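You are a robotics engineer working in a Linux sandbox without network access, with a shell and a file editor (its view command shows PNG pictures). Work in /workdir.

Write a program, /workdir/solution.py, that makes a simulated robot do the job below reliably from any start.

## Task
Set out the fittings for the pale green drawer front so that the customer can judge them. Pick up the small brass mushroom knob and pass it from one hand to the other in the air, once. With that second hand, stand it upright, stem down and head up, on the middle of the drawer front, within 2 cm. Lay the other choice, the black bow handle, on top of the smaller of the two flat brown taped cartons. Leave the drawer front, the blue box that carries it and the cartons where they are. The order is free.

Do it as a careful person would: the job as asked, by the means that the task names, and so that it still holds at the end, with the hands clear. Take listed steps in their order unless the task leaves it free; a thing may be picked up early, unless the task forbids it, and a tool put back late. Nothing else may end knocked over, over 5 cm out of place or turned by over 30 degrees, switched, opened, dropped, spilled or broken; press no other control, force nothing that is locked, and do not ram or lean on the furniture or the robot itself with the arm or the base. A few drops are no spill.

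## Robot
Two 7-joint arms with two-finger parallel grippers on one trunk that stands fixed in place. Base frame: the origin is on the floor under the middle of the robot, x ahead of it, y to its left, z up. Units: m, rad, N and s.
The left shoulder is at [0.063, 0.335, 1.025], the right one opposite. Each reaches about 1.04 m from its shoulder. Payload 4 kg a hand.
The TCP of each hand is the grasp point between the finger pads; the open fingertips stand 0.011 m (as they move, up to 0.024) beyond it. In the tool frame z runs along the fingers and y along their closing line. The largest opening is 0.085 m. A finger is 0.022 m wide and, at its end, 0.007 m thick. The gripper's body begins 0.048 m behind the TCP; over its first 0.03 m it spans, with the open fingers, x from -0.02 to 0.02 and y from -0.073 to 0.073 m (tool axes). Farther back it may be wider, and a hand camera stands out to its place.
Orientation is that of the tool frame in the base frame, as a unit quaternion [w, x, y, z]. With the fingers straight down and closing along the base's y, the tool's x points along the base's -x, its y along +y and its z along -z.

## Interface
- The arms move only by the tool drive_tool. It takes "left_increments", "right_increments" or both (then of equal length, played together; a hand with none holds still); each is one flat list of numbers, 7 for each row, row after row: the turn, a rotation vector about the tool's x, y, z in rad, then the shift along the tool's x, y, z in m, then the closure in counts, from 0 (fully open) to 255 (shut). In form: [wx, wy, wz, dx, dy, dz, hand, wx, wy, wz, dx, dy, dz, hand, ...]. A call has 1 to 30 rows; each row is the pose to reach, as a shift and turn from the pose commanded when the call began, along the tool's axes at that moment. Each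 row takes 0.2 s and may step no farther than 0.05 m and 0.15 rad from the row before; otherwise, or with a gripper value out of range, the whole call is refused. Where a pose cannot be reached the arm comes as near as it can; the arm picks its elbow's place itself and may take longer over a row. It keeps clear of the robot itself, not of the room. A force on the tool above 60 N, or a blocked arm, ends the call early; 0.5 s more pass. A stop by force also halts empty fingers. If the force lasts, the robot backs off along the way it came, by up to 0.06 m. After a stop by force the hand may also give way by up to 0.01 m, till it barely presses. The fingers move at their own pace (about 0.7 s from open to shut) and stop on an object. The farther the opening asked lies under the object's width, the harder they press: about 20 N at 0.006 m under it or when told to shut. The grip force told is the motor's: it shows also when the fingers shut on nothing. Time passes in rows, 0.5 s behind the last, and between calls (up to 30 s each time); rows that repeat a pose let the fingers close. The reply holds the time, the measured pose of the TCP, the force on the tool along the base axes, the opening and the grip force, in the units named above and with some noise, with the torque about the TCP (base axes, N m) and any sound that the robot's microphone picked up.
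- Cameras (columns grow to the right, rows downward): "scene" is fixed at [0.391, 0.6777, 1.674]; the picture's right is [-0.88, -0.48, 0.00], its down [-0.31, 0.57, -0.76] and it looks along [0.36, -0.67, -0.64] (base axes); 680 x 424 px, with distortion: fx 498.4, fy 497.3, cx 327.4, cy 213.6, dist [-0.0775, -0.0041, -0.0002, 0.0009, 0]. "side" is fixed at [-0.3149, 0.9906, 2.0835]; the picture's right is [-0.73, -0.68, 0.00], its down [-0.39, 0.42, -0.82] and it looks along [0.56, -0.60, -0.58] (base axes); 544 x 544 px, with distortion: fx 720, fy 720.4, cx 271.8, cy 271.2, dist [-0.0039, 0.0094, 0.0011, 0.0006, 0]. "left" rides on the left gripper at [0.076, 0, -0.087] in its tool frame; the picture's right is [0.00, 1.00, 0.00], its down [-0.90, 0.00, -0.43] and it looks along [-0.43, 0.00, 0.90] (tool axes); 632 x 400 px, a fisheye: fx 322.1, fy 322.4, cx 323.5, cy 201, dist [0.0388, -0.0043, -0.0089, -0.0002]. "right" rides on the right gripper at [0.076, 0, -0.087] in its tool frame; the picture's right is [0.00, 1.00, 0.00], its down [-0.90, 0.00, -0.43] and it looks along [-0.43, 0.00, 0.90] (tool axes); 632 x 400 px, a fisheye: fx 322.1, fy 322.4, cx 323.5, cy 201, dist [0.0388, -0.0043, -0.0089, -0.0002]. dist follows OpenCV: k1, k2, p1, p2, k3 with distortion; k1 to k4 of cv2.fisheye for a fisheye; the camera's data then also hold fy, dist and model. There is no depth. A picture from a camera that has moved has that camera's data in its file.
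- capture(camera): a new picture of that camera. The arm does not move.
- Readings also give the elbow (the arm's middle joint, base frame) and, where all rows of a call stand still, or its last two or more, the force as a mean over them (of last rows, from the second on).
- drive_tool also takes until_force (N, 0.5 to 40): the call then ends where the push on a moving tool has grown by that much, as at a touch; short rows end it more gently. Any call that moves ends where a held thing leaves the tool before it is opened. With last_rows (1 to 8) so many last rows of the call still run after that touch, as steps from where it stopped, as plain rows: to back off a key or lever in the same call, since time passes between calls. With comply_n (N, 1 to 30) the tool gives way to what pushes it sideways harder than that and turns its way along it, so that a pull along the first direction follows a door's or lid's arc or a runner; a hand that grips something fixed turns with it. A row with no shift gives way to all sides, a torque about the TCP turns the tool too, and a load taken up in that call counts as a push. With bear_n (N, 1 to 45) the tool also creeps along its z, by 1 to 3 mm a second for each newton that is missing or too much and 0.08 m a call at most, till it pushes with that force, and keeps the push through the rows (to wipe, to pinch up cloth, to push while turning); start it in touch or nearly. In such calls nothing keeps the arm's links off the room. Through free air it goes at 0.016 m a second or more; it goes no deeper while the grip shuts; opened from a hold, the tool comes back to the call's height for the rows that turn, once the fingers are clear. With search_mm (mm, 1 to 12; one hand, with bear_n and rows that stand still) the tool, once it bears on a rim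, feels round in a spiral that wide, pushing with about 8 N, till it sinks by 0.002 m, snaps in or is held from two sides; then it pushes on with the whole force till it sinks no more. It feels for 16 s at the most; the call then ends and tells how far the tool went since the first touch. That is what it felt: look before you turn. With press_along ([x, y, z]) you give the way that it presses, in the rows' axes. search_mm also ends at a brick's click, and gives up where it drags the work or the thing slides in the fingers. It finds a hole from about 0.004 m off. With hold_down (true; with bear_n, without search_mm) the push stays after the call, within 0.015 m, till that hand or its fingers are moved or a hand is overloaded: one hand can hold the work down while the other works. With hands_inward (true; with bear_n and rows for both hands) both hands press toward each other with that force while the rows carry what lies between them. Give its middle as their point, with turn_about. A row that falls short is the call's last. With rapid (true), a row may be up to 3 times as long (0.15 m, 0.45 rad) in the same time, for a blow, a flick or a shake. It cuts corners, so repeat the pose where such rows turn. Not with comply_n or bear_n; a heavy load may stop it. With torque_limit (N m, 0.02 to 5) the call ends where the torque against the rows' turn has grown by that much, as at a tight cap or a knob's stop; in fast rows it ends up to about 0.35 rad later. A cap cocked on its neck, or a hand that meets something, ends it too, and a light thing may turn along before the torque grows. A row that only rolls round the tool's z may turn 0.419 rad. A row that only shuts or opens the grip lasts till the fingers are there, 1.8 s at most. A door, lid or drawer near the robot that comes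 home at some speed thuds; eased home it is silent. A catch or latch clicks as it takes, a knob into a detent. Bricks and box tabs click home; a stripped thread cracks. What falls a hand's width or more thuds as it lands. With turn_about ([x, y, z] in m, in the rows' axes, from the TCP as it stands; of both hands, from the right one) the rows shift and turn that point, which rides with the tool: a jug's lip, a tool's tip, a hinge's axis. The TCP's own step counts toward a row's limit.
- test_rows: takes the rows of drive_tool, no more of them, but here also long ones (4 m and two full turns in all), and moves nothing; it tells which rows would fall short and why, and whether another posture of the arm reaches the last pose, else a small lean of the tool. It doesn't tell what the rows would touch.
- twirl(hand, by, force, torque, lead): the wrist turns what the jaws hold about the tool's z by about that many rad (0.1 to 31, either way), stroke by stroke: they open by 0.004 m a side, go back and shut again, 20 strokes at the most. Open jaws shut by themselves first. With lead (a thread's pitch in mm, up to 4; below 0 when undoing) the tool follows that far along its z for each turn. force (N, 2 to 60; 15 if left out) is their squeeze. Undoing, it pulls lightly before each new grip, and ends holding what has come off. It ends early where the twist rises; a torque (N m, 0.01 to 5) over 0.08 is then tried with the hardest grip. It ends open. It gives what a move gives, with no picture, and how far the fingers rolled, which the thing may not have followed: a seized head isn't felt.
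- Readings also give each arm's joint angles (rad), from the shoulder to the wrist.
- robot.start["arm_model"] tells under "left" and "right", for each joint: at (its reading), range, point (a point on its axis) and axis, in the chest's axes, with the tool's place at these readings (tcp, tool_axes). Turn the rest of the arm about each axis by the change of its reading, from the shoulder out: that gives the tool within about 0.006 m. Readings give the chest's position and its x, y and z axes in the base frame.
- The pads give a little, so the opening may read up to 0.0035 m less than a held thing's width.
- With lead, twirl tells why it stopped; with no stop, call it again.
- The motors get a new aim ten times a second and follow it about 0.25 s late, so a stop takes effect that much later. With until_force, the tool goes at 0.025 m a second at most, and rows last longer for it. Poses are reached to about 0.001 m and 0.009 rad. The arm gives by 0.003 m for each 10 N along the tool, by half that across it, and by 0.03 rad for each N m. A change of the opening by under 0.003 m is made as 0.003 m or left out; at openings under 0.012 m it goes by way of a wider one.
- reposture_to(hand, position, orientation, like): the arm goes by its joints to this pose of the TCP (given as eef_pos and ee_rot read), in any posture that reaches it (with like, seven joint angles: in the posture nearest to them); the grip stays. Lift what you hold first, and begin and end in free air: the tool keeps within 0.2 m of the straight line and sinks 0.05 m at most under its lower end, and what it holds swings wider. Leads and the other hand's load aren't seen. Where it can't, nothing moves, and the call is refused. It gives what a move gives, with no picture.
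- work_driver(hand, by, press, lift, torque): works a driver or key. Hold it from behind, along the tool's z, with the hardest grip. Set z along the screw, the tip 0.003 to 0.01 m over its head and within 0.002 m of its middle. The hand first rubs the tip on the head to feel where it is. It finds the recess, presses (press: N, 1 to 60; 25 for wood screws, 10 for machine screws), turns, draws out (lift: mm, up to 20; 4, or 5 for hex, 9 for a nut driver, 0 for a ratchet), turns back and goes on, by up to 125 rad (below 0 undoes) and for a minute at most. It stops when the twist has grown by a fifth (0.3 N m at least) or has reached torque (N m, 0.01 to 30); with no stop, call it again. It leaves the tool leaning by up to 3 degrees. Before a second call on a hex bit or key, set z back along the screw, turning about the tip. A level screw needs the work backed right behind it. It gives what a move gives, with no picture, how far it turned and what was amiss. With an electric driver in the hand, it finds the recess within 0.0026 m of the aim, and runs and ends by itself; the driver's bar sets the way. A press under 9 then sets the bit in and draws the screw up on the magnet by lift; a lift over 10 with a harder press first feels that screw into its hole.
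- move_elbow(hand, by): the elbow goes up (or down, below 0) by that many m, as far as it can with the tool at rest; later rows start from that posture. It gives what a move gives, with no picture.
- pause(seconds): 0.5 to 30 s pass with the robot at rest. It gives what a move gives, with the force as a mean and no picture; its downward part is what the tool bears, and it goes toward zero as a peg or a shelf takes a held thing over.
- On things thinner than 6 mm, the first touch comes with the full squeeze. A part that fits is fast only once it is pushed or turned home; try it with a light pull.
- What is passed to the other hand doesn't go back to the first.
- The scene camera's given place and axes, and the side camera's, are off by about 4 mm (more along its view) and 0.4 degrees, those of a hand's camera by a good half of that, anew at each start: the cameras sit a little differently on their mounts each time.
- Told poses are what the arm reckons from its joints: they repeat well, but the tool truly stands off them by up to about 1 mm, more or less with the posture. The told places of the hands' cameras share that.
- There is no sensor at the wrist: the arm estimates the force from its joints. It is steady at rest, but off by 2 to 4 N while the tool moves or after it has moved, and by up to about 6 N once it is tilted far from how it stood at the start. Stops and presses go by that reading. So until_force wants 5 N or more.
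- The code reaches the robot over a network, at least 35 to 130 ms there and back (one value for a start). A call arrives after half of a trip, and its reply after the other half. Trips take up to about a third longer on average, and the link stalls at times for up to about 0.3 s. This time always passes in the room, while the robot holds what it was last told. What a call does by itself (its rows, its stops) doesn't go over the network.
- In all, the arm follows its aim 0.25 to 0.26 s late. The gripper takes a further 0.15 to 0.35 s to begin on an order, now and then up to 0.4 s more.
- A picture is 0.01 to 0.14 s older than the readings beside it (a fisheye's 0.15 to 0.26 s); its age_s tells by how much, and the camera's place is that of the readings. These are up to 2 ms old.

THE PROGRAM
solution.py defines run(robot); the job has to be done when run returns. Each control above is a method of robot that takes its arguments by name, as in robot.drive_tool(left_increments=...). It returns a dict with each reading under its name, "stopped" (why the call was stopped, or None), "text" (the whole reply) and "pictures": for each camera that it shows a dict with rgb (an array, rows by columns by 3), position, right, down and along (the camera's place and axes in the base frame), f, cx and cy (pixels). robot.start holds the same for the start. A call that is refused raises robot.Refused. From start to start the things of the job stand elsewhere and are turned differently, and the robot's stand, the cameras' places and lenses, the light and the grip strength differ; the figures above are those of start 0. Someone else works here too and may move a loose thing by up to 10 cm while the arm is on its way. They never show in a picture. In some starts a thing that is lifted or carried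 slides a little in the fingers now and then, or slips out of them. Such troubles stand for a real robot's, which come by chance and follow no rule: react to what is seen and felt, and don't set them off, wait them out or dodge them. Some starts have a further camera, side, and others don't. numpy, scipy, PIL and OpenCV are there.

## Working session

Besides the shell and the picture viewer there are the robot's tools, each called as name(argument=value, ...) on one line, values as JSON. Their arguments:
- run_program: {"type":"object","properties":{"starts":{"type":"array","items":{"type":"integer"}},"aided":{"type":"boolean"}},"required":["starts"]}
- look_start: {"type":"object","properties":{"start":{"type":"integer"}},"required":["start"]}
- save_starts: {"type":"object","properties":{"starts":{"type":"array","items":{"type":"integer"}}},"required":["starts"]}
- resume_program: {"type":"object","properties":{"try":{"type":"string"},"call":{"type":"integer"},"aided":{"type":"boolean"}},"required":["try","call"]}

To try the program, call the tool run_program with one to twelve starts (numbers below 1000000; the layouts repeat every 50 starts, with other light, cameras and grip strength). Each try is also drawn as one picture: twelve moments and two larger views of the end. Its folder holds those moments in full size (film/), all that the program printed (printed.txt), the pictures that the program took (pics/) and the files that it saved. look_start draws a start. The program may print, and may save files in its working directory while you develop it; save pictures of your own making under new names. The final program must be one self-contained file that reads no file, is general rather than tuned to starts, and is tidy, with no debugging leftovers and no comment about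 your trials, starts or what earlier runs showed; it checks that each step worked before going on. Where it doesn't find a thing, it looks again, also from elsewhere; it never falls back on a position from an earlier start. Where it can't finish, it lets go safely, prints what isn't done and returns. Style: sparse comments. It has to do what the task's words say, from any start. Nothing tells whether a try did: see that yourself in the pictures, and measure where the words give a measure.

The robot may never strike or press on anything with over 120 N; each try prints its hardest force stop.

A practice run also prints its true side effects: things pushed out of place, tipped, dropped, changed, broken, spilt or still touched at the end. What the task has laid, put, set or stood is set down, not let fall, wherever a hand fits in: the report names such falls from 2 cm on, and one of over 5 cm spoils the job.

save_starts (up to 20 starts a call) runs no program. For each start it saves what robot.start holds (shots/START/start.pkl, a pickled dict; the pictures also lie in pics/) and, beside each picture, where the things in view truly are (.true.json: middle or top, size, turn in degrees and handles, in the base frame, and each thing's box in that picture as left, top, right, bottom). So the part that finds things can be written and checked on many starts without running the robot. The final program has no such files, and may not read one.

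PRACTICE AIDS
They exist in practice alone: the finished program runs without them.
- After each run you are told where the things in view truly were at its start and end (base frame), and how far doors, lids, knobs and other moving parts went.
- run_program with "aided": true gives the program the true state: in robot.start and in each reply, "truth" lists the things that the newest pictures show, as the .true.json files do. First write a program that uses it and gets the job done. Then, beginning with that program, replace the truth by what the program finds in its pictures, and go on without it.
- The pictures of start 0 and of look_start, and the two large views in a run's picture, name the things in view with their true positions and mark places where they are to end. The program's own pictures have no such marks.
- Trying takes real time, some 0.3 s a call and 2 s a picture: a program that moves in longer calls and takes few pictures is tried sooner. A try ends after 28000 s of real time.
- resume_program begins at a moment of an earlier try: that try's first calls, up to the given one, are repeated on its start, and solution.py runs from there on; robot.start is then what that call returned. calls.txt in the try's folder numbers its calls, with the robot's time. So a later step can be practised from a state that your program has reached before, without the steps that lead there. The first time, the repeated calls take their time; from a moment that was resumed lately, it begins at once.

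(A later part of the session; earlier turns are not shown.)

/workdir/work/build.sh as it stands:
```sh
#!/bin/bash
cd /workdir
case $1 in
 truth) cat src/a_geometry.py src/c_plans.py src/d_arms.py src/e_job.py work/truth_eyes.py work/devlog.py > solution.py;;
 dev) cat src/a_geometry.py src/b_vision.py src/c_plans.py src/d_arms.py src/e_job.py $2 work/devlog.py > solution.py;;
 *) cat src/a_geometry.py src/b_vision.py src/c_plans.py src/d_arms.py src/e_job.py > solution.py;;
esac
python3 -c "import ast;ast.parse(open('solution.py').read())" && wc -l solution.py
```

```bash
cd /workdir; cat src/c_plans.py
```

```text
# Planning

KNOB_JAWS, TIGHT_JAWS, PASS_JAWS, HANDLE_JAWS, LAYING_JAWS = 0.044, 0.038, 0.048, 0.042, 0.03
AXIAL_HOLD, SLANT_HOLD, TIP_HOLD = np.array([(0, 0, 0.011), (0.002, 0, 0.013), (-0.003, 0, 0.017)])
HANDLE_HOLD, PASS_HOLD, PASS_DIP = 0.015 * UP, np.array([0.0035, 0.0, 0.013]), np.radians(14)
PAD_GRID = np.array([(x, 0, z) for x in np.arange(-0.009, 0.0091, 0.0005) for z in np.arange(-0.012, -0.0019, 0.0005)])
GOOD_GAP, LEAST_GAP, LEAST_ARM_GAP = 0.010, 0.002, 0.062
GIVER_STOPS = [(name, dip) for dip in (90, 30) for name in ("upright", "inverted", "lying")]
TAKER_STOPS = [("upright", 30)] + [(name, dip) for name in ("lying", "inverted") for dip in (90, 60, 30)]


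def best_plan(room, chain, options, penalty):
    """The cheapest of (cost, pose, ...) options once a costly penalty (None: no good) is added."""
    best, best_cost = None, np.inf
    for cost, pose, *more in sorted(options, key=lambda option: option[0]):
        if cost >= best_cost - 0.05:
            break
        extra = penalty(pose, *more)
        if extra is not None and cost + extra < best_cost and (joints := chain.posture(pose)) is not None:
            gap = room.arm_gap(chain, joints)
            cost += extra + 80 * max(0, 0.11 - gap)
            if gap > LEAST_ARM_GAP and cost < best_cost:
                best, best_cost = (pose, *more), cost
    return best and (best_cost, *best)


def approach_penalty(room, chain, pose, widths, least=LEAST_GAP, backs=(0.02, 0.045, 0.07)):
    """A cost for the tightest place on the way along the fingers to a pose."""
    gap = np.inf
    for back, width in [(0, w) for w in widths] + [(b, widths[0]) for b in backs]:
        gap = min(gap, room.gap(chain.within_reach(backed(pose, back)), width))
        if gap < least:
            return None
    return 8 * (max(0, GOOD_GAP - gap) / GOOD_GAP) ** 2


def pad_hold(R, height, width, wish):
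    """The place between the pads, nearest to the wish, to hold a point at this height with the pads clear of the top below."""
    tip = fingertip(width) * UP
    corners = tip + np.array([(x, y, 0) for x in (-0.011, 0.011) for y in (-width / 2 - 0.007, width / 2 + 0.007)])
    lowest = (corners @ R[2]).min() - 0.001
    if wish @ R[2] - lowest <= height:
        return wish
    holds = tip + PAD_GRID
    holds = holds[holds @ R[2] - lowest <= height]
    return holds[np.linalg.norm(holds - wish, axis=1).argmin()] if len(holds) else None


def plan_view(room, chain, target, swing=0.0, distance=0.26):
    """A pose in free air from which the hand's camera sees the place round a point."""
    options, place = [], target + ring_points([(0.016, 0)], 6)
    for turned, steep in product(np.radians(np.arange(-60, 61, 15)), np.radians(np.arange(25, 91, 5))):
        R = aim(chain.bearing(target) + turned, steep - np.radians(12))
        sight = aim(chain.bearing(target) + turned, steep)[:, 2]
        for far in distance + np.arange(0, 0.31, 0.03):
            if chain.reaches(pose := pose_at(target - far * sight, R, CAMERA_AT)):
                options.append((chain.strain(pose) + 2 * abs(turned - swing) + 2 * abs(steep - 0.96) + 8 * far, pose))

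    def penalty(pose):
        if room.gap(pose, KNOB_JAWS) < 0.04:
            return None
        return 4 * np.any([block.hides(pose.p + pose.R @ CAMERA_AT, place) for block in room.blocks()], 0).mean()

    return best_plan(room, chain, options, penalty)


def hold_angle(axis):
    """The knob's axis in the tool: 0 with the head to the camera, 90 degrees with it to the palm."""
    return np.arctan2(-axis[2], axis[0])


def held_axis(angle):
    return np.array([np.cos(angle), 0, -np.sin(angle)])


def knob_grips(chain, knob, dips=np.radians(np.r_[20:70:5, 70:121:10])):
    """Grips on the knob as (cost, pose): across the rim of its head or, if it lies, from any side."""
    bearing, ground = chain.bearing(knob.head), knob.head[2] - rest_height(knob.axis)
    if is_lying(knob):
        grips = [(heading(knob.axis) + skew, dip, 0, 12 * abs(wrapped(skew, np.pi)), knob.head - 0.008 * abs(np.sin(skew)) * knob.axis)
                 for skew in np.radians(np.arange(0, 360, 10)) for dip in dips]
    else:
        grips = [(bearing + swing, dip, roll, 6 * abs(roll), knob.head)
                 for swing in np.radians(np.arange(-90, 91, 6)) for dip in dips
                 for roll in (degrees(0, -11, 11, -22, 22) if dip < 1 and knob.axis[2] > 0 else [0])]
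    for azimuth, dip, roll, cost, point in grips:
        R = aim(azimuth, dip, roll)
        if dip > 1.2:
            wishes = [(0, AXIAL_HOLD), (1.8, AXIAL_HOLD + 0.006 * X), (1.8, AXIAL_HOLD - 0.006 * X)]
        else:
            wishes = [(0, AXIAL_HOLD if dip > 0.65 else SLANT_HOLD), (3, TIP_HOLD)]
        for extra, wish in wishes:
            hold = pad_hold(R, point[2] - ground, KNOB_WIDTH, wish)
            if hold is not None and chain.reaches(pose := pose_at(point, R, hold)):
                yield cost + extra + chain.strain(pose) + 0.5 * (1 - np.cos(azimuth - bearing)), pose


def resting_ways(axis):
    """For each way in which the held knob can be set down, the tool's axes that do it."""
    ways = {}
    for name, end in (("upright", axis), ("inverted", -axis)):
        dip = hold_angle(end)
        if abs(axis[1]) < 0.45 and 0 < dip < 2:
            ways[name] = turn_between(aim(0, dip) @ end, UP) @ aim(0, dip)
    dips = np.radians(np.arange(22, 129, 4))
    slopes = axis[0] * np.cos(dips) - axis[2] * np.sin(dips)
    best = np.argmin(abs(slopes - np.sin(LYING_SLOPE)) + 0.1 * abs(dips - 1))
    if -0.1 < slopes[best] < 0.56:
        ways["lying"] = aim(0, dips[best])
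    return ways


def resting_dips(axis):
    return {name: np.arctan2(-R[2, 2], R[0, 2]) for name, R in resting_ways(axis).items()}


def can_pass(held):
    return abs(held.axis[2]) > 0.985 and abs(held.head[0]) < 0.0035


def giver_wish(held):
    """How far a hold is from one that serves for the pass."""
    if can_pass(held):
        return 12 * np.linalg.norm(held.axis[:2])
    dips = resting_dips(held.axis)
    flat = max(dips.get("upright", 0), dips.get("inverted", 0))
    return 6 + 2 * abs(flat - 0.9) if flat > 0.34 else 14 if "lying" in dips else 40


def taker_wish(held):
    """How far a hold is from one that stands the knob on the drawer front."""
    dips = resting_dips(held.axis)
    if dips.get("upright", 0) > 0.2:
        return min(8, 12 * abs(dips["upright"] - 0.4))
    return 14 + 2 * abs(dips["lying"] - 0.9) if "lying" in dips else 22 if "inverted" in dips else 40


def plan_knob_pick(room, chain, knob, wish):
    """The best grip on the knob as (cost, pose, opening); in a tight corner the hand may brush what is near."""
    options = [(cost + wish(knob_in_tool(knob, pose)), pose) for cost, pose in knob_grips(chain, knob)]
    options = [(cost + 2 * (jaws < KNOB_JAWS), pose, jaws) for cost, pose in options for jaws in (KNOB_JAWS, TIGHT_JAWS)]
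    for least in (LEAST_GAP, -0.008):
        if plan := best_plan(room, chain, options, lambda pose, jaws: approach_penalty(room, chain, pose, (jaws, KNOB_WIDTH), least)):
            return plan
    return None


def plan_standing(room, chain, held, spot, axes, leans=(0,), shorts=(0,)):
    """The pose that sets a held knob on a spot; if need be leaning a little, or short of the spot."""
    bearing, options = chain.bearing(spot), []
    for lean in leans:
        leaning = turn(Y, lean) @ axes
        axis = leaning @ held.axis
        down = KNOB_HEIGHT if axis[2] > 0.9 else 0.006
        base = spot + UP * (rest_height(axis) - down * axis[2])
        for azimuth, short in product(bearing + np.radians(np.arange(-100, 101, 4)), shorts):
            pose = pose_at(base - short * level(bearing), turn(UP, azimuth) @ leaning, held.head - down * held.axis)
            if chain.reaches(pose):
                options.append((chain.strain(pose) + 20 * abs(lean) + 400 * short + 2 * (1 - np.cos(azimuth - bearing)), pose))
    plan = best_plan(room, chain, options, lambda pose: approach_penalty(room, chain, pose, (KNOB_JAWS, KNOB_WIDTH), backs=(0.02, 0.05)))
    return plan and plan[1]


def plan_on_front(room, chain, held):
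    """The pose that stands the knob on the drawer front, with its foot just short of the drill mark."""
    ways, leans = resting_ways(held.axis), np.radians(np.r_[-9:0:3, 0:11:0.6])
    if "upright" not in ways:
        return None
    return plan_standing(room, chain, held, room.front.top, ways["upright"], leans, (0.008, 0.011, 0.014))


def plan_put_down(room, chain, held, near, stops):
    """A pose that sets the knob down for a new grip; stops are (way up, dip of that grip), the best first."""
    ways, places = resting_ways(held.axis), []
    for top in (room.small, room.large, room.counter):
        points, frees = room.spots(top, 0.0125 if top is room.large else 0.02)
        costs = 6 * np.linalg.norm(points - near, axis=1) + room.hazard(points, 0.09)
        places += [(point, cost, min(free, 0.07)) for point, cost, free in zip(points, costs, frees) if free > 0.024]
    for name, dip in [(name, np.radians(dip)) for name, dip in stops if name in ways]:
        spots = []
        for point, cost, free in places:
            bearing = chain.bearing(point)
            regrip = pose_at(point + KNOB_HEIGHT * UP, aim(bearing, dip), AXIAL_HOLD)
            if chain.reaches(regrip) and chain.reaches(Pose(point + 0.02 * UP, turn(UP, bearing) @ ways[name])):
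                spots.append((cost + 0.3 * chain.strain(regrip) + (0.15 if name == "lying" else 0.05) / free, point))
        spots = [point for _, point in sorted(spots, key=lambda spot: spot[0])]
        for point in spots[:30] + spots[30::15]:
            head = point + KNOB_HEIGHT * UP
            regrips = [(abs(swing), pose_at(head, aim(chain.bearing(point) + swing, dip), AXIAL_HOLD)) for swing in degrees(*range(-90, 91, 6))]
            if best_plan(room, chain, regrips, lambda pose: approach_penalty(room, chain, pose, (KNOB_JAWS,), 0.007)):
                if pose := plan_standing(room, chain, held, point, ways[name], degrees(0, 4, 8)):
                    return pose
    return None


def crosswise(axis, side):
    """The taker's axes in those of the giver, who holds the knob with its head to the palm or away from it."""
    return aim(side * np.pi / 2, -np.sign(axis[2]) * np.pi / 2).T @ aim(0, PASS_DIP)


def taker_pose(giver, held, side):
    return pose_at(giver.p + giver.R @ held.head, giver.R @ crosswise(held.axis, side), PASS_HOLD)


def plan_pass(room, giver, taker, axis):
    """The giver's pose for the pass, low over the drawer front, and the side that the taker comes from."""
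    options, held = [], Knob(AXIAL_HOLD, axis)
    crossings = [(side, crosswise(axis, side)) for side in (-1, 1)]
    rolls = np.radians(np.arange(-60, 61, 10) if axis[2] < 0 else np.r_[-130:-69:10, 70:131:10])
    bearing = taker.bearing(room.front.top)
    for swing, dip, roll in product(np.radians(np.arange(-40, 41, 10)), degrees(-5, 0, 5, 10, 15, 20), rolls):
        R = aim(bearing + swing, dip, roll)
        for side, crossing in crossings:
            if (first_R := R @ crossing.T)[2, 0] <= 0:
                continue
            for u, rise in product((-0.02, -0.06, -0.1), (0.065, 0.08, 0.095, 0.12)):
                head = room.front.at(u, 0, FRONT_TOP + rise)
                first, second = pose_at(head, first_R, AXIAL_HOLD), pose_at(head, R, PASS_HOLD)
                if taker.reaches(second) and giver.reaches(first) and giver.reaches(backed(first, 0.05)):
                    cost = 30 * rise - 10 * u + abs(roll) + abs(swing) + giver.strain(first) + taker.strain(second)
                    options.append((cost, first, side))

    def penalty(first, side):
        second = taker_pose(first, held, side)
        if min(room.gap(pose, PASS_JAWS) for pose in (first, backed(first, 0.07), second, backed(second, 0.09))) < 0.02:
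            return None
        return None if taker.posture(second) is None else 0

    plan = best_plan(room, giver, options, penalty)
    return plan and plan[1:]


def handle_in_tool(handle, pose):
    """The handle in the tool frame, once the pads have turned it square."""
    bar, along = pose.R.T @ (handle.bar - pose.p), pose.R.T @ handle.along
    square = unit(along * (1, 0, 1))
    sides = np.array([Y, -Y, np.cross(square, Y), np.cross(Y, square)])
    posts = sides[(sides @ turn_between(along, square) @ pose.R.T @ handle.posts).argmax()]
    return Handle(bar + (HANDLE_HOLD - bar) @ along * (along - square), square, posts)


def handle_grips(room, chain, handle):
    """Grips across the bar as (cost, pose, opening), at its middle for choice."""
    for station in (0, -0.04, 0.04):
        point = handle.bar + station * handle.along
        height = max(point[2] - room.height_under(point), BAR_WIDTH / 2)
        for side, skew, dip in product((0, np.pi), degrees(0, -15, 15, -30, 30, -42, 42), np.radians(np.arange(30, 101, 5))):
            azimuth = heading(handle.along) + side + skew
            R = aim(azimuth, dip)
            if chain.reaches(pose := pose_at(point + 0.002 * UP, R, pad_hold(R, height + 0.0012, BAR_WIDTH, HANDLE_HOLD))):
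                cost = chain.strain(pose) + 8 * abs(skew) + 150 * abs(station) - 2 * np.cos(azimuth - chain.bearing(point)) - dip
                yield cost, pose, HANDLE_JAWS
                if abs(skew) < 0.3:
                    yield cost + 3, pose, LAYING_JAWS


def plan_laying_on(room, chain, held, top, spots, spread):
    """The pose that lays a held handle well inside the free part of a top; one that is not held flat is tipped on its side."""
    up = np.cross(held.along, Y)
    flat = turn_between(up * np.sign(up @ (1, 0, -1)), UP)
    flat = turn(UP, np.pi / 2 - heading(-flat[:, 1])) @ flat
    outline, options = handle_points(held), []
    for roll in (0,) if held.posts[1] else (-0.7, 0.7):
        axes = turn(X, roll) @ flat
        height = held.bar @ axes[2] - min((outline @ axes[2]).min(), (np.vstack(hand_points(LAYING_JAWS)) @ axes[2]).min() - 0.0015)
        for spot, swing in product(spots, np.radians(np.arange(-spread, spread + 1, 10))):
            pose = pose_at(spot + UP * height, turn(UP, chain.bearing(spot) + swing) @ axes, held.bar)
            if chain.reaches(shifted(pose, 0.01 * UP)):
                free = room.free_radius(top, pose.p + outline @ pose.R.T).min()
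                if free > 0.012:
                    options.append((chain.strain(pose) + 0.08 / min(free, 0.05) + abs(swing), pose))
    return best_plan(room, chain, options, lambda pose: approach_penalty(room, chain, shifted(pose, 0.002 * UP), (LAYING_JAWS, BAR_WIDTH)))


def free_spots(room, top, least, spacing):
    points, free = room.spots(top, spacing)
    return points[free > least]


def plan_laying(room, chain, held, spacing=0.015, spread=90):
    """Lays the handle on the small carton or, if this grip can't, on the counter where the arm can take it at any slant."""
    if plan := plan_laying_on(room, chain, held, room.small, free_spots(room, room.small, 0.03, spacing), spread):
        return min(plan[0], 9), plan[1]
    spots = free_spots(room, room.counter, 0.09, 0.03)
    spots = spots[np.argsort(abs(np.linalg.norm((spots - chain.shoulder)[:, :2], axis=1) - 0.66))[:25]]
    plan = plan_laying_on(room, chain, held, room.counter, spots, 10)
    return plan and (9, plan[1])


def plan_handle_pick(room, chain, handle):
    """The best grip on the handle that can turn it square and lay it down, as (cost, pose, opening)."""
    least, layings = min(0.004, room.distance(handle_spine(handle))) - 0.001, {}

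    def penalty(pose, jaws):
        held = handle_in_tool(handle, pose)
        x, _, z = handle_points(held).T
        if np.any((abs(x) < 0.024) & (z < -0.035)) or room.distance(pose.p + handle_spine(held) @ pose.R.T) < least:
            return None
        tight = approach_penalty(room, chain, pose, (jaws, BAR_WIDTH))
        if tight is None:
            return None
        kind = round(np.degrees(hold_angle(held.along)) % 180 / 5), round(held.bar[0] / 0.03)
        if kind not in layings:
            layings[kind] = plan_laying(room, chain, held, 0.025, 50)
        return layings[kind] and tight + layings[kind][0]

    return best_plan(room, chain, list(handle_grips(room, chain, handle)), penalty)


def footprint(thing):
    """A box round a loose thing, to keep the hands off it."""
    if isinstance(thing, Knob):
        return Slab(thing.head + UP * (0.03 - rest_height(thing.axis)), 0, (0.042, 0.042), 0.03)
    R = turn(UP, heading(thing.along))
    low, high = np.percentile(handle_points(thing) @ R, (0, 100), axis=0)
    return Slab(R @ np.r_[(low + high)[:2] / 2, high[2] + 0.002], heading(thing.along), (high - low)[:2], (high - low)[2] + 0.008)


def displacement(old, new):
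    """The shift and the turn about the vertical between two sightings of a thing."""
    if isinstance(old, Handle):
        return new.bar - old.bar, wrapped(heading(new.along) - heading(old.along), np.pi)
    if abs(new.axis[2] - old.axis[2]) > 0.3:
        return new.head - old.head, np.pi
    return new.head - old.head, wrapped(heading(new.axis) - heading(old.axis)) if is_lying(old) else 0.0
```

```bash
cd /workdir; cat src/d_arms.py
```

```text
# Motion

OPENINGS = (0.0, 0.0084, 0.018, 0.0319, 0.042, 0.0519, 0.0693, 0.0853)
CLOSURES = (255, 230, 200, 160, 130, 100, 50, 0)


class Router:
    """Finds a way for an arm that keeps off the room and the other arm: short, and low with a load."""

    def __init__(self, arm, room, goal, margin):
        self.arm, self.room, self.chain, self.margin = arm, room, arm.chain, margin
        self.ends = [arm.goal, goal]
        self.most_twist = np.pi if arm.load is None else max(3.0, abs(arm.joints).max() + 0.01)
        self.end_gaps = [room.gap(end, arm.span(), arm.load) - 0.002 for end in self.ends]
        self.least_arm_gap = min(LEAST_ARM_GAP, room.arm_gap(self.chain, arm.joints) - 0.003)
        self.other = arm.other.body(arm.other.goal, arm.other.joints)
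        posture = self.chain.posture(goal)
        self.goal_spacing = self.spacing(goal, arm.joints if posture is None else posture)
        self.least_spacing = min(0.03, self.spacing(arm.goal, arm.joints) - 0.003, self.goal_spacing - 0.003)

    def spacing(self, pose, joints):
        (points, thickness), (others, other_thickness) = self.arm.body(pose, joints), self.other
        return (cdist(points, others) - thickness[:, None] - other_thickness).min()

    def is_clear(self, pose):
        near_ends = [gap + 0.12 * np.linalg.norm(pose.p - end.p) for end, gap in zip(self.ends, self.end_gaps)]
        gap = self.room.gap(pose, self.arm.span(), self.arm.load)
        return gap >= min(self.margin, *near_ends) and self.chain.stretch(pose) > 0.29

    def stations(self):
        """The start, the goal, and poses at which the way may turn."""
        room, load = self.room, self.arm.load
        poses = [backed(end, back) for end in self.ends for back in (0.04, 0.09, 0.16)]
        for pose in blend(*self.ends, (0, 0.25, 0.5, 0.75, 1)):
            clear = 0.07 if load is None else 0.024 - (load @ pose.R[2]).min()
            heights = [top + clear for top in (LARGE_TOP, SMALL_TOP, FRONT_TOP, FRONT_TOP + 0.05, FRONT_TOP + 0.13)]
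            for back, z in product((0, 0.06, 0.14, 0.25), heights + [pose.p[2]]):
                poses.append(Pose(np.r_[(pose.p - back * level(self.chain.bearing(pose.p)))[:2], z], pose.R))
        return self.ends + [pose for pose in map(self.chain.within_reach, poses) if self.is_clear(pose)]

    def tolls(self, stations):
        """The cost of going straight from each station to each other one."""
        places, load = np.array([pose.p for pose in stations]), self.arm.load
        i, j = np.triu_indices(len(places), 1)
        points = np.linspace(places[i], places[j], 8)
        blocked = np.any([(block.distance(points) < 0.005).any(0) for block in self.room.blocks()], 0)
        hazard = 0 if load is None else self.room.hazard(points, 0.02 + 0.4 * np.ptp(load, axis=0).max()).mean(0)
        tolls = np.zeros((len(places), len(places)))
        tolls[i, j] = np.linalg.norm(places[i] - places[j], axis=1) * (1 + 12 * hazard) + 2 * blocked + 0.03
        return tolls + tolls.T

    def leg(self, a, b, joints):
        """The steps from one pose to another and the posture they end in, if the way is free."""
        steps = [self.chain.within_reach(pose) for pose in way([a, b], 0.035 if self.arm.load is None else 0.022)]
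        if not all(map(self.is_clear, steps[len(steps) // 2::-1] + steps[len(steps) // 2 + 1:])):
            return None
        for pose in steps:
            joints, error = self.chain.track(joints, pose, 6)
            if (error > 0.004 or abs(joints).max() > self.most_twist or self.spacing(pose, joints) < self.least_spacing
                    or self.room.arm_gap(self.chain, joints) < self.least_arm_gap):
                return None
        return steps, joints

    def search(self, budget=300):
        if self.goal_spacing < 0.008:
            return None
        stations = self.stations()
        tolls = self.tolls(stations)
        to_go = dijkstra(tolls, indices=1)
        reached, queue, at, cost = {0: ([], self.arm.joints)}, [], 0, 0.0
        while at != 1:
            for n in set(range(len(stations))) - set(reached):
                heappush(queue, (cost + tolls[at, n] + 1.2 * to_go[n], cost + tolls[at, n], at, n))
            leg = None
            while leg is None:
                if not queue or budget == 0:
                    return None
                _, cost, before, at = heappop(queue)
                if at not in reached:
                    leg, budget = self.leg(stations[before], stations[at], reached[before][1]), budget - 1
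            reached[at] = reached[before][0] + leg[0] + leg[0][-1:], leg[1]
        return reached[1][0]


class Arm:
    """One arm with its hand: what it was told, what it reads and what it holds."""

    def __init__(self, robot, hand):
        self.robot, self.hand, self.chain = robot, hand, Chain(robot.start, hand)
        self.other, self.load, self.closure = None, None, 0
        self.read(robot.start)
        self.goal = self.pose

    def read(self, reply):
        w, x, y, z = reply[self.hand + "_ee_rot"]
        self.pose = Pose(np.array(reply[self.hand + "_eef_pos"]), Rotation.from_quat([x, y, z, w]).as_matrix())
        self.joints = np.array(reply[self.hand + "_joint angles"])
        self.width = reply[self.hand + "_gripper_width"]

    def take(self, reply):
        """Takes in a reply; tells why the arm stopped early, if it did."""
        stopped = reply["stopped"]
        if stopped:
            reply = self.robot.pause(seconds=0.6)
        for arm in (self, self.other):
            arm.read(reply)
            if not arm.holds():
                arm.load = None
        if stopped:
            self.goal = self.pose
        return stopped

    def holds(self):
        return self.closure == 255 and self.width > 0.004

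    def span(self):
        return round(float(np.clip(self.width, 0.002, 0.085)), 3)

    def body(self, pose, joints):
        """Points on the hand and the arm, and how thick it is round them."""
        hand, links = pose.p + np.vstack(hand_points(self.span()))[::5] @ pose.R.T, self.chain.links(joints)
        return np.vstack([hand, links]), np.r_[np.full(len(hand), 0.005), np.full(len(links), 0.048)]

    def drive(self, poses, **options):
        """Plays a row for each pose; tells why the arm stopped early, if it did."""
        poses = [step for a, b in zip([self.goal] + poses, poses) for step in way([a, b], 0.045)]
        for first in range(0, len(poses), 30):
            part, (p, R) = poses[first:first + 30], self.goal
            rows = [float(x) for pose in part for x in (*rotvec(R.T @ pose.R), *(R.T @ (pose.p - p)), self.closure)]
            reply = self.robot.drive_tool(**{self.hand + "_increments": rows}, **options)
            self.goal = part[-1]
            if stopped := self.take(reply):
                return stopped
        distance, angle = apart(self.goal, self.pose)
        if distance > 0.012 or angle > 0.07:
            self.goal = self.pose
            return "the arm fell short"
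        return None

    def follow(self, poses):
        if reason := self.drive(poses):
            raise Setback(f"{self.hand} hand: {reason}")

    def steps_to(self, pose, step):
        steps = [self.chain.within_reach(p) for p in way([self.goal, pose], step)]
        return steps + steps[-1:]

    def line(self, pose, step):
        self.follow(self.steps_to(pose, step))

    def touch(self, pose, force, step):
        """Creeps to a pose, or till something is in the way; tells how far off it ended."""
        self.drive(way([self.goal, pose], step) + [pose], until_force=force)
        return apart(self.pose, pose)[0]

    def reach(self, pose, force):
        """Creeps to a pose and makes up for what the arm stands off it; tells whether it got there."""
        if self.touch(pose, force, 0.004) > 0.005:
            return False
        error = np.maximum(pose.p - self.pose.p, (-1, -1, -0.001))
        if np.linalg.norm(error) > 0.0012:
            self.touch(shifted(self.goal, error), force, 0.004)
        return apart(self.pose, pose)[0] < 0.004

    def jaws(self, width):
        self.closure = int(round(np.interp(width, OPENINGS, CLOSURES)))
        if abs(self.width - width) > 0.002:
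            self.drive([self.goal])
        if width and abs(self.width - width) > 0.004:
            self.drive([self.goal] * 3)

    def grip(self, least, most):
        self.jaws(0)
        self.drive([self.goal] * 2)
        return least < self.width < most

    def withdraw(self, by):
        """Draws the fingers back along their length."""
        near = backed(self.pose, 0.03)
        steps = way([self.pose, near], 0.006) + way([near, backed(self.pose, by)], 0.015)
        self.drive([self.chain.within_reach(pose) for pose in steps + steps[-1:]])

    def travel(self, room, goal):
        """Goes to a pose by a free way; tells whether there was one."""
        if max(apart(self.goal, goal)) < 0.001:
            return True
        # From rest it reaches straight out first: a turn with the upper arm upright winds up the shoulder.
        if self.is_resting(room):
            self.route(room, self.rest_pose(room.yaw, 0.56, 0.2, 50), 0.03)
        return self.route(room, goal, 0.03 if self.load is None else 0.017) or self.route(room, goal, 0.011)

    def route(self, room, goal, margin):
        """The arm picks its elbow's place itself, so where that could meet the room it goes in short stretches."""
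        self.mind_elbow(room)
        steps = Router(self, room, goal, margin).search()
        if steps is None:
            return False
        while steps:
            swing = np.array([self.chain.elbow(pose, swivel) for pose in steps for swivel in degrees(-80, -45, 45, 80)])
            n = len(steps) if room.distance(swing) > 0.055 else max(1, int((room.arm_gap(self.chain, self.joints) - 0.05) / 0.04))
            self.follow(steps[:n])
            self.mind_elbow(room)
            steps = steps[n:]
        return True

    def mind_elbow(self, room):
        """Raises an elbow that has swung out towards the room."""
        elbow, highest = self.chain.forward(self.joints)[1][3], self.chain.elbow(self.pose)
        if room.distance(elbow[None], 0.3) < min(0.12, room.distance(highest[None], 0.3) - 0.05):
            self.take(self.robot.move_elbow(hand=self.hand, by=float(highest[2] - elbow[2])))

    def rest_pose(self, yaw, out=0.42, up=0.28, dip=32):
        azimuth = yaw + np.sign(self.chain.shoulder[1]) * 0.15
        return Pose(self.chain.shoulder + out * level(azimuth) + up * UP, aim(azimuth, np.radians(dip)))

    def is_resting(self, room):
        return max(apart(self.goal, self.rest_pose(room.yaw))) < 0.03

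    def is_wound_up(self):
        return abs(self.joints[::2]).max() > 2.15

    def unwind(self, pose):
        """Goes through free air to a pose, into an elbow-up posture."""
        x, y, z, w = Rotation.from_matrix(pose.R).as_quat().tolist()
        reply = self.robot.reposture_to(hand=self.hand, position=pose.p.tolist(), orientation=[w, x, y, z],
                                        like=self.chain.posture(pose).tolist())
        self.goal = pose
        if stopped := self.take(reply):
            raise Setback(f"{self.hand} hand: {stopped}")

    def rest(self, room):
        """Goes out of the way if it can; tells whether it did."""
        pose = self.rest_pose(room.yaw)
        if not (self.is_resting(room) or self.travel(room, pose)):
            return False
        if abs(wrapped(self.joints - self.chain.posture(pose))).max() > 0.6:
            self.unwind(pose)
        return True
```

```bash
cd /workdir; cat src/e_job.py; cat work/devlog.py; cat work/dig.sh; cat work/drop_handle.py
```

```text
# The job

SPOTTERS = {"knob": spot_knob, "handle": spot_handle}
OUTLINES = {"knob": knob_points, "handle": handle_points}


class Job:
    def __init__(self, robot):
        self.robot = robot
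        self.arms = left, right = [Arm(robot, hand) for hand in HANDS]
        left.other, right.other = right, left
        self.eyes = Eyes(robot.start, self.arms)
        self.room, self.last_seen, self.lifted, self.placed = None, {}, set(), set()
        self.swings = cycle(degrees(0, 0, 30, -30, 0, 50, -50))
        self.carried, self.held, self.doubted = None, None, False
        self.giver, self.passed = None, False

    # Looking and moving

    def look(self, arm):
        return self.eyes.hand_view(self.robot.capture(camera=arm.hand)["pictures"][arm.hand], arm)

    def views_in_place(self):
        yield from map(self.look, self.arms)
        for camera in self.eyes.fixed:
            yield View(self.robot.capture(camera=camera)["pictures"][camera])

    def look_at(self, target, **wishes):
        """A close view of a point, by the hand that has the better place for it; None if neither has one."""
        plans = [(plan[0] + 4 * np.linalg.norm(target - arm.chain.shoulder) + 2 * np.linalg.norm(target - arm.pose.p), plan[1], arm)
                 for arm in self.arms if not arm.holds() and (plan := plan_view(self.room, arm.chain, target, **wishes))]
        if not plans:
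            return None
        _, pose, arm = min(plans, key=lambda plan: plan[0])
        if arm.width < 0.03:
            arm.jaws(KNOB_JAWS)
        self.go(arm, pose)
        return self.look(arm)

    def go(self, arm, pose, make_way=True):
        """Travels to a pose; an idle other arm makes way."""
        room = self.room
        if not make_way and arm.travel(room, pose):
            return
        if not arm.other.holds():
            arm.other.rest(room)
        if arm.travel(room, pose):
            return
        if arm.holds():
            self.let_go()
            arm.rest(room)
        elif arm.rest(room) and arm.travel(room, pose):
            return
        raise Setback(f"{arm.hand} hand: no free way")

    def by_distance(self, point):
        return sorted(self.arms, key=lambda arm: np.linalg.norm(point - arm.chain.shoulder))

    def survey(self):
        """Finds the drawer front and the cartons."""
        for yaw in degrees(0, -22, 22):
            for arm in sorted(self.arms, key=lambda arm: -yaw * arm.chain.shoulder[1]):
                arm.unwind(arm.rest_pose(yaw))
            if front := find_front(self.views_in_place()):
                break
        else:
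            raise Setback("the drawer front was not found")
        self.room = Room(front)
        if view := self.look_at(front.at(-0.03, 0.02), distance=0.34):
            self.room = room = Room(measured(view, front, "green"))
            room.small = measured(view, room.small, "brown", [room.front, room.box], 0.4)
            room.large = measured(view, room.large, "brown", [room.front, room.box, room.small], 0.4)
            if knob := spot_knob(view, room):
                self.note("knob", knob)
        return True

    def measure_front(self, view):
        if np.linalg.norm(view.eye - self.room.front.top) < 0.42:
            self.room.set_front(measured(view, self.room.front, "green"))

    def examine(self, name, place, swing, hint=None):
        """A close view of a place and what it shows of a thing; a fallen handle is seen from two sides."""
        room, spot = self.room, SPOTTERS[name]
        view = self.look_at(place, swing=swing)
        if view is None:
            return None, hint
        self.measure_front(view)
        if name == "handle" and name in self.lifted - self.placed:
            return view, spot(view, room, second=self.look_at(place, swing=swing + (0.7 if swing <= 0 else -0.7)))
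        return view, spot(view, room) or hint and spot(view, room, hint)

    def sightings(self, name):
        """Looks where a thing was last, then from where the cameras are, then everywhere it may have gone."""
        room, last = self.room, self.last_seen.get(name)
        if last is not None:
            yield self.examine(name, last, next(self.swings))
        for view in self.views_in_place():
            yield None, SPOTTERS[name](view, room)
        places = [top.at(u * top.size[0], v * top.size[1]) + 0.01 * UP for top, us, vs in (
            (room.front, [0], [0]), (room.small, [0, 0.35], [-0.28, 0.28]), (room.large, [-0.4], [-0.25, 0.25]),
            (room.counter, [-0.25, 0.2], [-0.2, 0.3]), (room.oven, [-0.28], [-0.25, 0.25])) for u in us for v in vs]
        first = last if last is not None else (room.small if name == "knob" else room.counter).top
        for place in sorted(places, key=lambda place: np.linalg.norm(place - first)):
            yield self.examine(name, place, next(self.swings))

    def search(self, name):
        """Finds a thing; one that is seen from afar or only in part gets a closer look."""
        room = self.room
        room.loose.pop(name, None)
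        for view, thing in self.sightings(name):
            if thing and not (view and np.linalg.norm(thing[0] - view.eye) < 0.35
                              and view.sees(OUTLINES[name](thing), room.blocks()).mean() > 0.7):
                room.loose[name] = footprint(thing)
                _, thing = self.examine(name, thing[0] - 0.005 * UP, 0, thing)
                del room.loose[name]
            if thing:
                self.note(name, thing)
                return thing
        raise Setback(f"the {name} was not found")

    def note(self, name, thing):
        self.last_seen[name] = thing[0]
        self.room.loose[name] = footprint(thing)

    def note_release(self):
        """Keeps in mind where the load lands that leaves the hand here."""
        if self.carried:
            (name, arm), self.carried = self.carried, None
            point = arm.pose.p + 0.012 * arm.pose.R[:, 2]
            self.last_seen[name] = np.r_[point[:2], max(self.room.height_under(point), OVEN_TOP) + 0.012]

    # Picking up and setting down

    def pick(self, arm, name, thing, pose, jaws, widths):
        """Brings the fingers round a thing, looking on the way, and grips it; gives the thing as last seen."""
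        self.note(name, thing)
        arm.jaws(jaws)
        near = arm.chain.within_reach(backed(pose, 0.07))
        self.go(arm, near)
        if arm.is_wound_up() and arm.rest(self.room):
            self.go(arm, near)
        self.placed.discard(name)
        for back in (0.03, 0.0, None):
            seen = SPOTTERS[name](self.look(arm), self.room, thing)
            if seen is None and (back == 0.03 or not self.doubted):
                self.doubted = back != 0.03
                raise Setback(f"the {name} is not where it was")
            seen = seen or thing
            shift, twist = displacement(thing, seen)
            self.note(name, seen)
            if np.linalg.norm(shift) > (0.015 if back == 0.03 else 0.007) or abs(twist) > 0.2:
                raise Setback(f"the {name} has moved")
            spin = turn(UP, twist)
            pose, thing = Pose(seen[0] + spin @ (pose.p - thing[0]), spin @ pose.R), seen
            if back:
                arm.line(backed(pose, back), 0.01)
            elif (back == 0 or np.linalg.norm(shift) > 0.001) and not arm.reach(pose, 12):
                raise Setback(f"the fingers met something on the way to the {name}")
        self.doubted = False
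        if not arm.grip(*widths):
            arm.jaws(jaws)
            raise Setback(f"the grip on the {name} failed")
        del self.room.loose[name]
        self.carried = name, arm
        self.lifted.add(name)
        return thing

    def carry(self, arm, pose, make_way=True):
        """Lifts a load that is still down, and takes it to a pose."""
        if make_way:
            arm.other.rest(self.room)
        if self.room.distance(arm.goal.p + arm.load @ arm.goal.R.T) < 0.008:
            arm.line(shifted(arm.goal, 0.018 * UP), 0.005)
        self.go(arm, arm.chain.within_reach(pose), make_way=False)
        if not arm.holds():
            raise Setback("the load has slipped out")

    def lower(self, arm, pose, slack, jaws):
        """Lowers the load till the top bears it, lets go and draws back."""
        for force in (6, 9):
            if arm.touch(shifted(pose, -slack * UP), force, 0.0025) < slack + 0.004 or not arm.holds():
                break
        self.note_release()
        arm.jaws(jaws)
        arm.withdraw(0.07)

    def back_off(self):
        """After a setback, empty hands leave what they are close to."""
        if not any(arm.holds() for arm in self.arms):
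            self.note_release()
        for arm in self.arms:
            if self.room and not arm.holds() and self.room.gap(arm.goal, arm.span()) < 0.03:
                if self.room.gap(arm.chain.within_reach(backed(arm.goal, 0.05)), arm.span()) > 0.008:
                    arm.withdraw(0.05)

    def let_go(self):
        """Sets down whatever is still held, as far down as the hand is free to go."""
        for arm in self.arms:
            if arm.holds():
                pose, least = arm.goal, min(0.003, self.room.gap(arm.goal, arm.span(), arm.load) - 0.001)
                while pose.p[2] > OVEN_TOP and self.room.gap(shifted(pose, -0.002 * UP), arm.span(), arm.load) > least:
                    pose = shifted(pose, -0.002 * UP)
                self.lower(arm, pose, 0, KNOB_JAWS)

    def persist(self, step, tries):
        """Repeats a step till it finds its work done."""
        for _ in range(tries):
            try:
                if step():
                    return True
            except (Setback, self.robot.Refused) as setback:
                print("Setback:", setback)
                self.back_off()
        self.let_go()
        return False

    # The handle

    def handle_step(self):
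        arm = next((arm for arm in self.arms if arm.holds()), None)
        if arm is None:
            handle = self.search("handle")
            points = handle_points(handle)
            laid = abs(points[:, 2].min() - SMALL_TOP) < 0.006 and self.room.small.inset(points).min() > 0
            if laid and "handle" in self.placed:
                return True
            del self.room.loose["handle"]
            for arm in self.by_distance(handle.bar):
                if plan := plan_handle_pick(self.room, arm.chain, handle):
                    break
            else:
                self.note("handle", handle)
                if laid:
                    return True
                raise Setback("the handle is out of reach")
            handle = self.pick(arm, "handle", handle, *plan[1:], (0.005, 0.016))
            self.held = handle_in_tool(handle, arm.pose)
            arm.load = handle_points(self.held)
        if plan := plan_laying(self.room, arm.chain, self.held):
            self.carry(arm, shifted(plan[1], 0.018 * UP))
            self.lower(arm, plan[1], 0.002, LAYING_JAWS)
            self.placed.add("handle")
            return False
        self.let_go()
        raise Setback("no place for the handle is within reach")

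    # The knob

    def knob_stands(self, knob):
        offset = self.room.front.local(knob.head)
        return knob.axis[2] > 0.95 and abs(offset[2] - KNOB_HEIGHT) < 0.008 and np.linalg.norm(offset[:2]) < 0.0175

    def knob_step(self):
        arm = self.giver and (self.giver.other if self.passed else self.giver)
        if arm is None or not arm.holds():
            knob = self.search("knob")
            if self.passed and "knob" in self.placed and self.knob_stands(knob):
                return True
            arm = self.pick_knob(knob)
        by_rim = self.check_hold(arm)
        if by_rim and not self.passed and can_pass(self.held):
            self.pass_knob()
        elif by_rim and self.passed and (pose := plan_on_front(self.room, arm.chain, self.held)):
            self.set_down(arm, pose)
        elif pose := plan_put_down(self.room, arm.chain, self.held, arm.pose.p, TAKER_STOPS if self.passed else GIVER_STOPS):
            self.set_down(arm, pose)
        else:
            self.let_go()
            raise Setback("no place for the knob is within reach")
        return False

    def pick_knob(self, knob):
        room, passed_hold = self.room, Knob(PASS_HOLD, held_axis(PASS_DIP))
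        del room.loose["knob"]
        if self.passed:
            arms = [self.giver.other]
        else:
            arms = [self.giver, self.giver.other] if self.giver else self.by_distance(knob.head)
            arms = [arm for arm in arms if plan_on_front(room, arm.other.chain, passed_hold)] or arms
        for arm in arms:
            if plan := plan_knob_pick(room, arm.chain, knob, taker_wish if self.passed else giver_wish):
                break
        else:
            self.note("knob", knob)
            raise Setback("the knob is out of reach")
        if not self.passed:
            self.giver = arm
        _, pose, jaws = plan
        knob = self.pick(arm, "knob", knob, pose, jaws, (max(0.02, rim_width(knob_in_tool(knob, pose)) - 0.004), 0.036))
        self.held = knob_in_tool(knob, arm.pose)
        return arm

    def has_rim(self, arm):
        return rim_width(self.held) - 0.0025 < arm.width < KNOB_WIDTH + 0.0025 and abs(self.held.axis[1]) < 0.5

    def check_hold(self, arm):
        """Measures how the knob sits in the fingers; tells whether they have it across the rim."""
        if not arm.holds():
            raise Setback("the knob has slipped out")
        if by_rim := self.has_rim(arm):
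            self.held = spot_held_knob(self.look(arm), self.room, self.held) or self.held
        arm.load = knob_points(self.held)
        return by_rim

    def set_down(self, arm, pose):
        """Sets the knob down, unless it has shifted in the fingers so far that it needs a new plan."""
        planned, was_by_rim = self.held, self.has_rim(arm)
        self.carry(arm, shifted(pose, 0.018 * UP), make_way=False)
        by_rim = self.check_hold(arm)
        slide = pose.R @ (self.held.head - planned.head)
        if by_rim != was_by_rim or np.linalg.norm(slide[:2]) > 0.004 or planned.axis @ self.held.axis < 0.98:
            return
        self.lower(arm, shifted(pose, -slide), 0.003 if by_rim else 0.012, KNOB_JAWS)
        self.placed.add("knob")

    def pass_knob(self):
        giver, taker, room = self.giver, self.giver.other, self.room
        plan = plan_pass(room, giver.chain, taker.chain, UP * np.sign(self.held.axis[2]))
        if plan is None:
            raise Setback("the hands can't meet")
        pose, side = plan
        taker.jaws(PASS_JAWS)
        ready = backed(taker_pose(pose, self.held, side), 0.09)
        if is_ready := taker.travel(room, ready):
            self.measure_front(self.look(taker))
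        self.carry(giver, pose, make_way=not is_ready)
        self.go(taker, ready)
        taker.line(backed(taker_pose(giver.pose, self.held, side), 0.04), 0.012)
        try:
            if not (self.check_hold(giver) and can_pass(self.held)):
                raise Setback("the knob has shifted in the fingers")
            meeting = taker_pose(giver.pose, self.held, side)
            taker.line(backed(meeting, 0.03), 0.006)
            if not (taker.reach(meeting, 8) and giver.holds() and taker.grip(0.028, 0.034)):
                raise Setback("the second hand did not get hold of the knob")
        except Setback:
            taker.jaws(PASS_JAWS)
            taker.withdraw(0.07)
            raise
        self.held = knob_in_tool(knob_in_room(self.held, giver.pose), taker.pose)
        giver.jaws(0.04)
        self.passed, self.carried = taker.holds(), ("knob", taker)
        giver.withdraw(0.07)
        if not taker.holds():
            raise Setback("the knob has slipped out")

    def clear_hands(self):
        return all([arm.rest(self.room) for arm in self.arms])


def run(robot):
    job = Job(robot)
    if not job.persist(job.survey, 2):
        print("Not done: the drawer front was not found, so nothing was moved.")
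        return
    steps = {"the handle does not lie on the small carton": (job.handle_step, 12),
             "the knob was not passed and stood on the drawer front": (job.knob_step, 25)}
    undone = [lack for lack, step in steps.items() if not job.persist(*step)]
    # What was done is looked at once more, and mended if it no longer holds.
    undone += [lack for lack, step in steps.items() if lack not in undone and not job.persist(*step)]
    if not job.persist(job.clear_hands, 3):
        undone.append("the hands are not clear")
    print("Not done: " + "; ".join(undone) + "." if undone else "Done.")


# DEV: logging
import pickle as _pickle, time as _time, traceback as _tb, sys as _sys
_KEEP = ("_eef_pos", "_ee_rot", "_gripper_width", "joint angles")
_JOB = []
class _Spy:
    def __init__(s, robot):
        s.r = robot; s.start = robot.start; s.Refused = robot.Refused; s.state = dict(robot.start); s.log = []; s.n = 0; s.t = _time.process_time()
        _pickle.dump({k: v for k, v in robot.start.items() if k != "pictures"}, open("start.pkl", "wb"))
        _SPY.append(s); s.truth = {t["name"]: t for t in robot.start.get("truth") or []}
    def __getattr__(s, name):
        def call(**kw):
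            cpu = _time.process_time() - s.t
            try: r = getattr(s.r, name)(**kw)
            finally: s.t = _time.process_time()
            s.n += 1; s.state.update({k: v for k, v in r.items() if k != "pictures"})
            who = "<".join(f.name for f in _tb.extract_stack()[::-1][1:8] if f.name not in ("drive", "follow", "persist", "run", "_run", "<genexpr>", "<listcomp>", "views", "<module>", "take", "travel", "wrapped_", "knob_step", "handle_step", "_run_code", "_run_module_code", "run_path"))
            if name == "capture":
                s.truth = {t["name"]: t for t in r.get("truth") or []}
                keep = {k: v for k, v in s.state.items() if k.endswith(_KEEP)}
                s.log.append(dict(keep, n=s.n, camera=kw["camera"], who=who, truth=r.get("truth"), held=_JOB and _JOB[0].held and [np.array(x) for x in _JOB[0].held]))
                _pickle.dump(s.log, open("log.pkl", "wb"))
                _log(s.n, "capture", kw["camera"], who, "cpu %.1f" % cpu if cpu > 1.5 else "")
            elif name != "pause":
                h = kw.get("hand") or ("left" if "left_increments" in kw else "right")
                rows = len(kw.get(h + "_increments", [])) // 7
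                odd = [k for k in r if "reach" in k or "sound" in k or "heard" in k]
                _log(s.n, "t%.0f" % r["clock"], h[0].upper(), who, rows, np.round(r[h + "_eef_pos"], 3).tolist(), "q", np.round(r[h + "_joint angles"], 1).tolist(), "w%.1f" % (1e3 * r[h + "_gripper_width"]), "F", r[h + "_ft_force"], "STOP " + r["stopped"][:80] if r["stopped"] else "", [(k, r[k]) for k in odd] or "", "cpu %.1f" % cpu if cpu > 1.5 else "")
            return r
        return call
_SPY = []
_LOGF = open("dev.txt", "w", buffering=1)
def _log(*a): _print(*a, file=_LOGF)
_print = print
def print(*a): _log("!!", *a)
_LAST = []
_best_fit = best_fit
def best_fit(*a):
    r = _best_fit(*a); _LAST.append(r[1:]); return r
def _wrap(name):
    f = globals()[name]
    def wrapped_(view, *a, **k):
        _LAST.clear(); r = f(view, *a, **k); view.last = np.round(_LAST, 2).tolist(); T = _SPY[0].truth; msg = ""
        t = T.get("bow handle" if "handle" in name else "brass knob")
        if name == "measured":
            t = T.get({.3: "drawer front", .262: "runner kit carton"}.get(round(a[0].size[0], 3)))
            _log("   measured", a[0].size, "kept" if r is a[0] else "moved %s yaw %.1f" % (np.round(1e3 * (r.top - a[0].top)[:2], 1), np.degrees(r.yaw)), "err %s" % np.round(1e3 * (r.top - t["centre"])[:2], 1) if t else ""); return r
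        if r is not None:
            w = knob_in_room(r, view.pose) if "held" in name else r
            c = w.bar + .0115 * w.posts if "handle" in name else w.head - .009 * w.axis
            msg = "at %s " % np.round(c, 3) + ("yaw %.0f slope %.0f pz %.1f" % (np.degrees(heading(w.along)), np.degrees(np.arcsin(w.along[2])), w.posts[2]) if "handle" in name else "tilt %.0f az %.0f" % (np.degrees(np.arccos(np.clip(w.axis[2], -1, 1))), np.degrees(heading(w.axis))))
            if "held" in name: msg += " hold %s a%.0f ay%.2f" % (np.round(1e3 * r.head, 1), np.degrees(hold_angle(r.axis)), r.axis[1])
            if t: msg += " | err %s" % np.round(1e3 * (c - t["centre"]), 1)
        _log("  ", name, "guess" if len(a) > 1 else "", msg or "None", "| true %s tilt %s yaw %s" % (t["centre"], t["tilt"], t["yaw"]) if t else "", view.last)
        return r
    globals()[name] = wrapped_
for _n in ("spot_knob", "spot_handle", "spot_held_knob", "measured"): _wrap(_n)
SPOTTERS.update(knob=spot_knob, handle=spot_handle)
_drive = Arm.drive
def drive(self, poses, **o):
    r = _drive(self, poses, **o); d, a = apart(self.goal, self.pose)
    if d > .0015 or a > .012: _log("   off %.1f mm %.3f rad" % (1e3 * d, a))
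    return r
Arm.drive = drive
_init = Job.__init__
def _i(self, robot): _init(self, robot); _JOB.append(self)
Job.__init__ = _i
_search = Router.search
def search(self, *a):
    t = _time.process_time(); r = _search(self, *a)
    if r is None: _log("   NO ROUTE", self.arm.hand, self.margin, "spacing %.3f" % self.goal_spacing, "t%.1f" % (_time.process_time() - t))
    return r
Router.search = search
_run = run
def run(robot):
    try: _run(_Spy(robot))
    finally: _LOGF.flush(); _print([l.strip()[3:60] for l in open("dev.txt") if l.startswith("!!")][-12:])
#!/bin/bash
# digest of runs: setbacks, stops, odd fits
for d in /workdir/runs/$1*; do echo "== $(basename $d) $(grep -o '^[0-9]* t[0-9]*' $d/dev.txt | tail -1)"; python3 - $d <<'P'
import sys,re
L=open(sys.argv[1]+'/dev.txt').read().split('\n'); n=''; out=[]
for l in L:
    m=re.match(r'(\d+) ',l)
    if m: n=m.group(1)
    if 'left the tool' in l and not l.startswith('!!'): out.append('%s slip %s %s %s'%(n,l.split()[2],l.split()[3][-22:],re.search(r'\[[^]]*\]',l).group(0)))
    elif l.startswith('!!') and 'left the tool' not in l and 'Done.' not in l: out.append(n+' '+l[3:90])
    elif 'NO ROUTE' in l and '0.011 ' in l: out.append(n+l[2:50])
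    elif 'STOP' in l and 'changed by as much' not in l: out.append(n+' '+l[l.index('STOP'):][:70])
    elif (m:=re.search(r'\| err \[([^]]*)\]',l)) and max(abs(float(x)) for x in m.group(1).split())>3.5: out.append(n+' '+l.split()[0]+' err '+m.group(1))
    elif 'guess None' in l: out.append(n+' '+l.split()[0]+' guess None '+l[-14:])
print('; '.join(out)[:1500])
P
done


# DEV: drops the handle once at an awkward place, then only the handle is dealt with
_DROPS = [(-0.02, -0.285, 0), (-0.03, -0.275, 35), (-0.11, -0.22, 0), (-0.15, -0.25, 10), (-0.05, -0.30, -30), (-0.09, -0.27, 20),
          (-0.04, -0.29, -15), (0.0, -0.265, 45), (-0.19, -0.27, 0), (-0.06, -0.31, 50), (-0.08, -0.15, 25), (0.01, -0.30, 20)]
_carry = Job.carry
def _lay_once(self, arm, pose, **k):
    if getattr(self, "dropped", False) or pose.p[2] < .97: return _carry(self, arm, pose, **k)
    room = self.room; n = _PICK[min(_PICK, key=lambda k: np.hypot(k[0] - self.first[0], k[1] - self.first[1]))]
    u, v, swing = _DROPS[n]
    R = turn(UP, np.radians(swing)) @ pose.R
    _carry(self, arm, pose_at(room.front.at(u, v, 1.012), R, self.held.bar))
    self.dropped = True; print("DROP", n, _DROPS[n])
    arm.jaws(0.042); self.robot.pause(seconds=1.0)
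    raise Setback("dropped on purpose")
Job.carry = _lay_once
_note = Job.note
def _n(self, name, thing):
    if name == "handle" and not hasattr(self, "first"): self.first = thing[0]
    _note(self, name, thing)
Job.note = _n
Job.knob_step = lambda self: True
_PICK = {(0.639, -0.359): 0, (0.568, -0.634): 1, (0.687, -0.489): 2, (0.693, -0.642): 3, (0.66, -0.563): 4, (0.486, -0.597): 5, (0.814, -0.342): 6, (0.579, -0.445): 7, (0.587, -0.701): 8, (0.694, -0.434): 9, (0.785, -0.344): 10, (0.782, -0.515): 11}
```

```bash
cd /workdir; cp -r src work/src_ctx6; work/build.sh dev
```

```text
1856 solution.py
```

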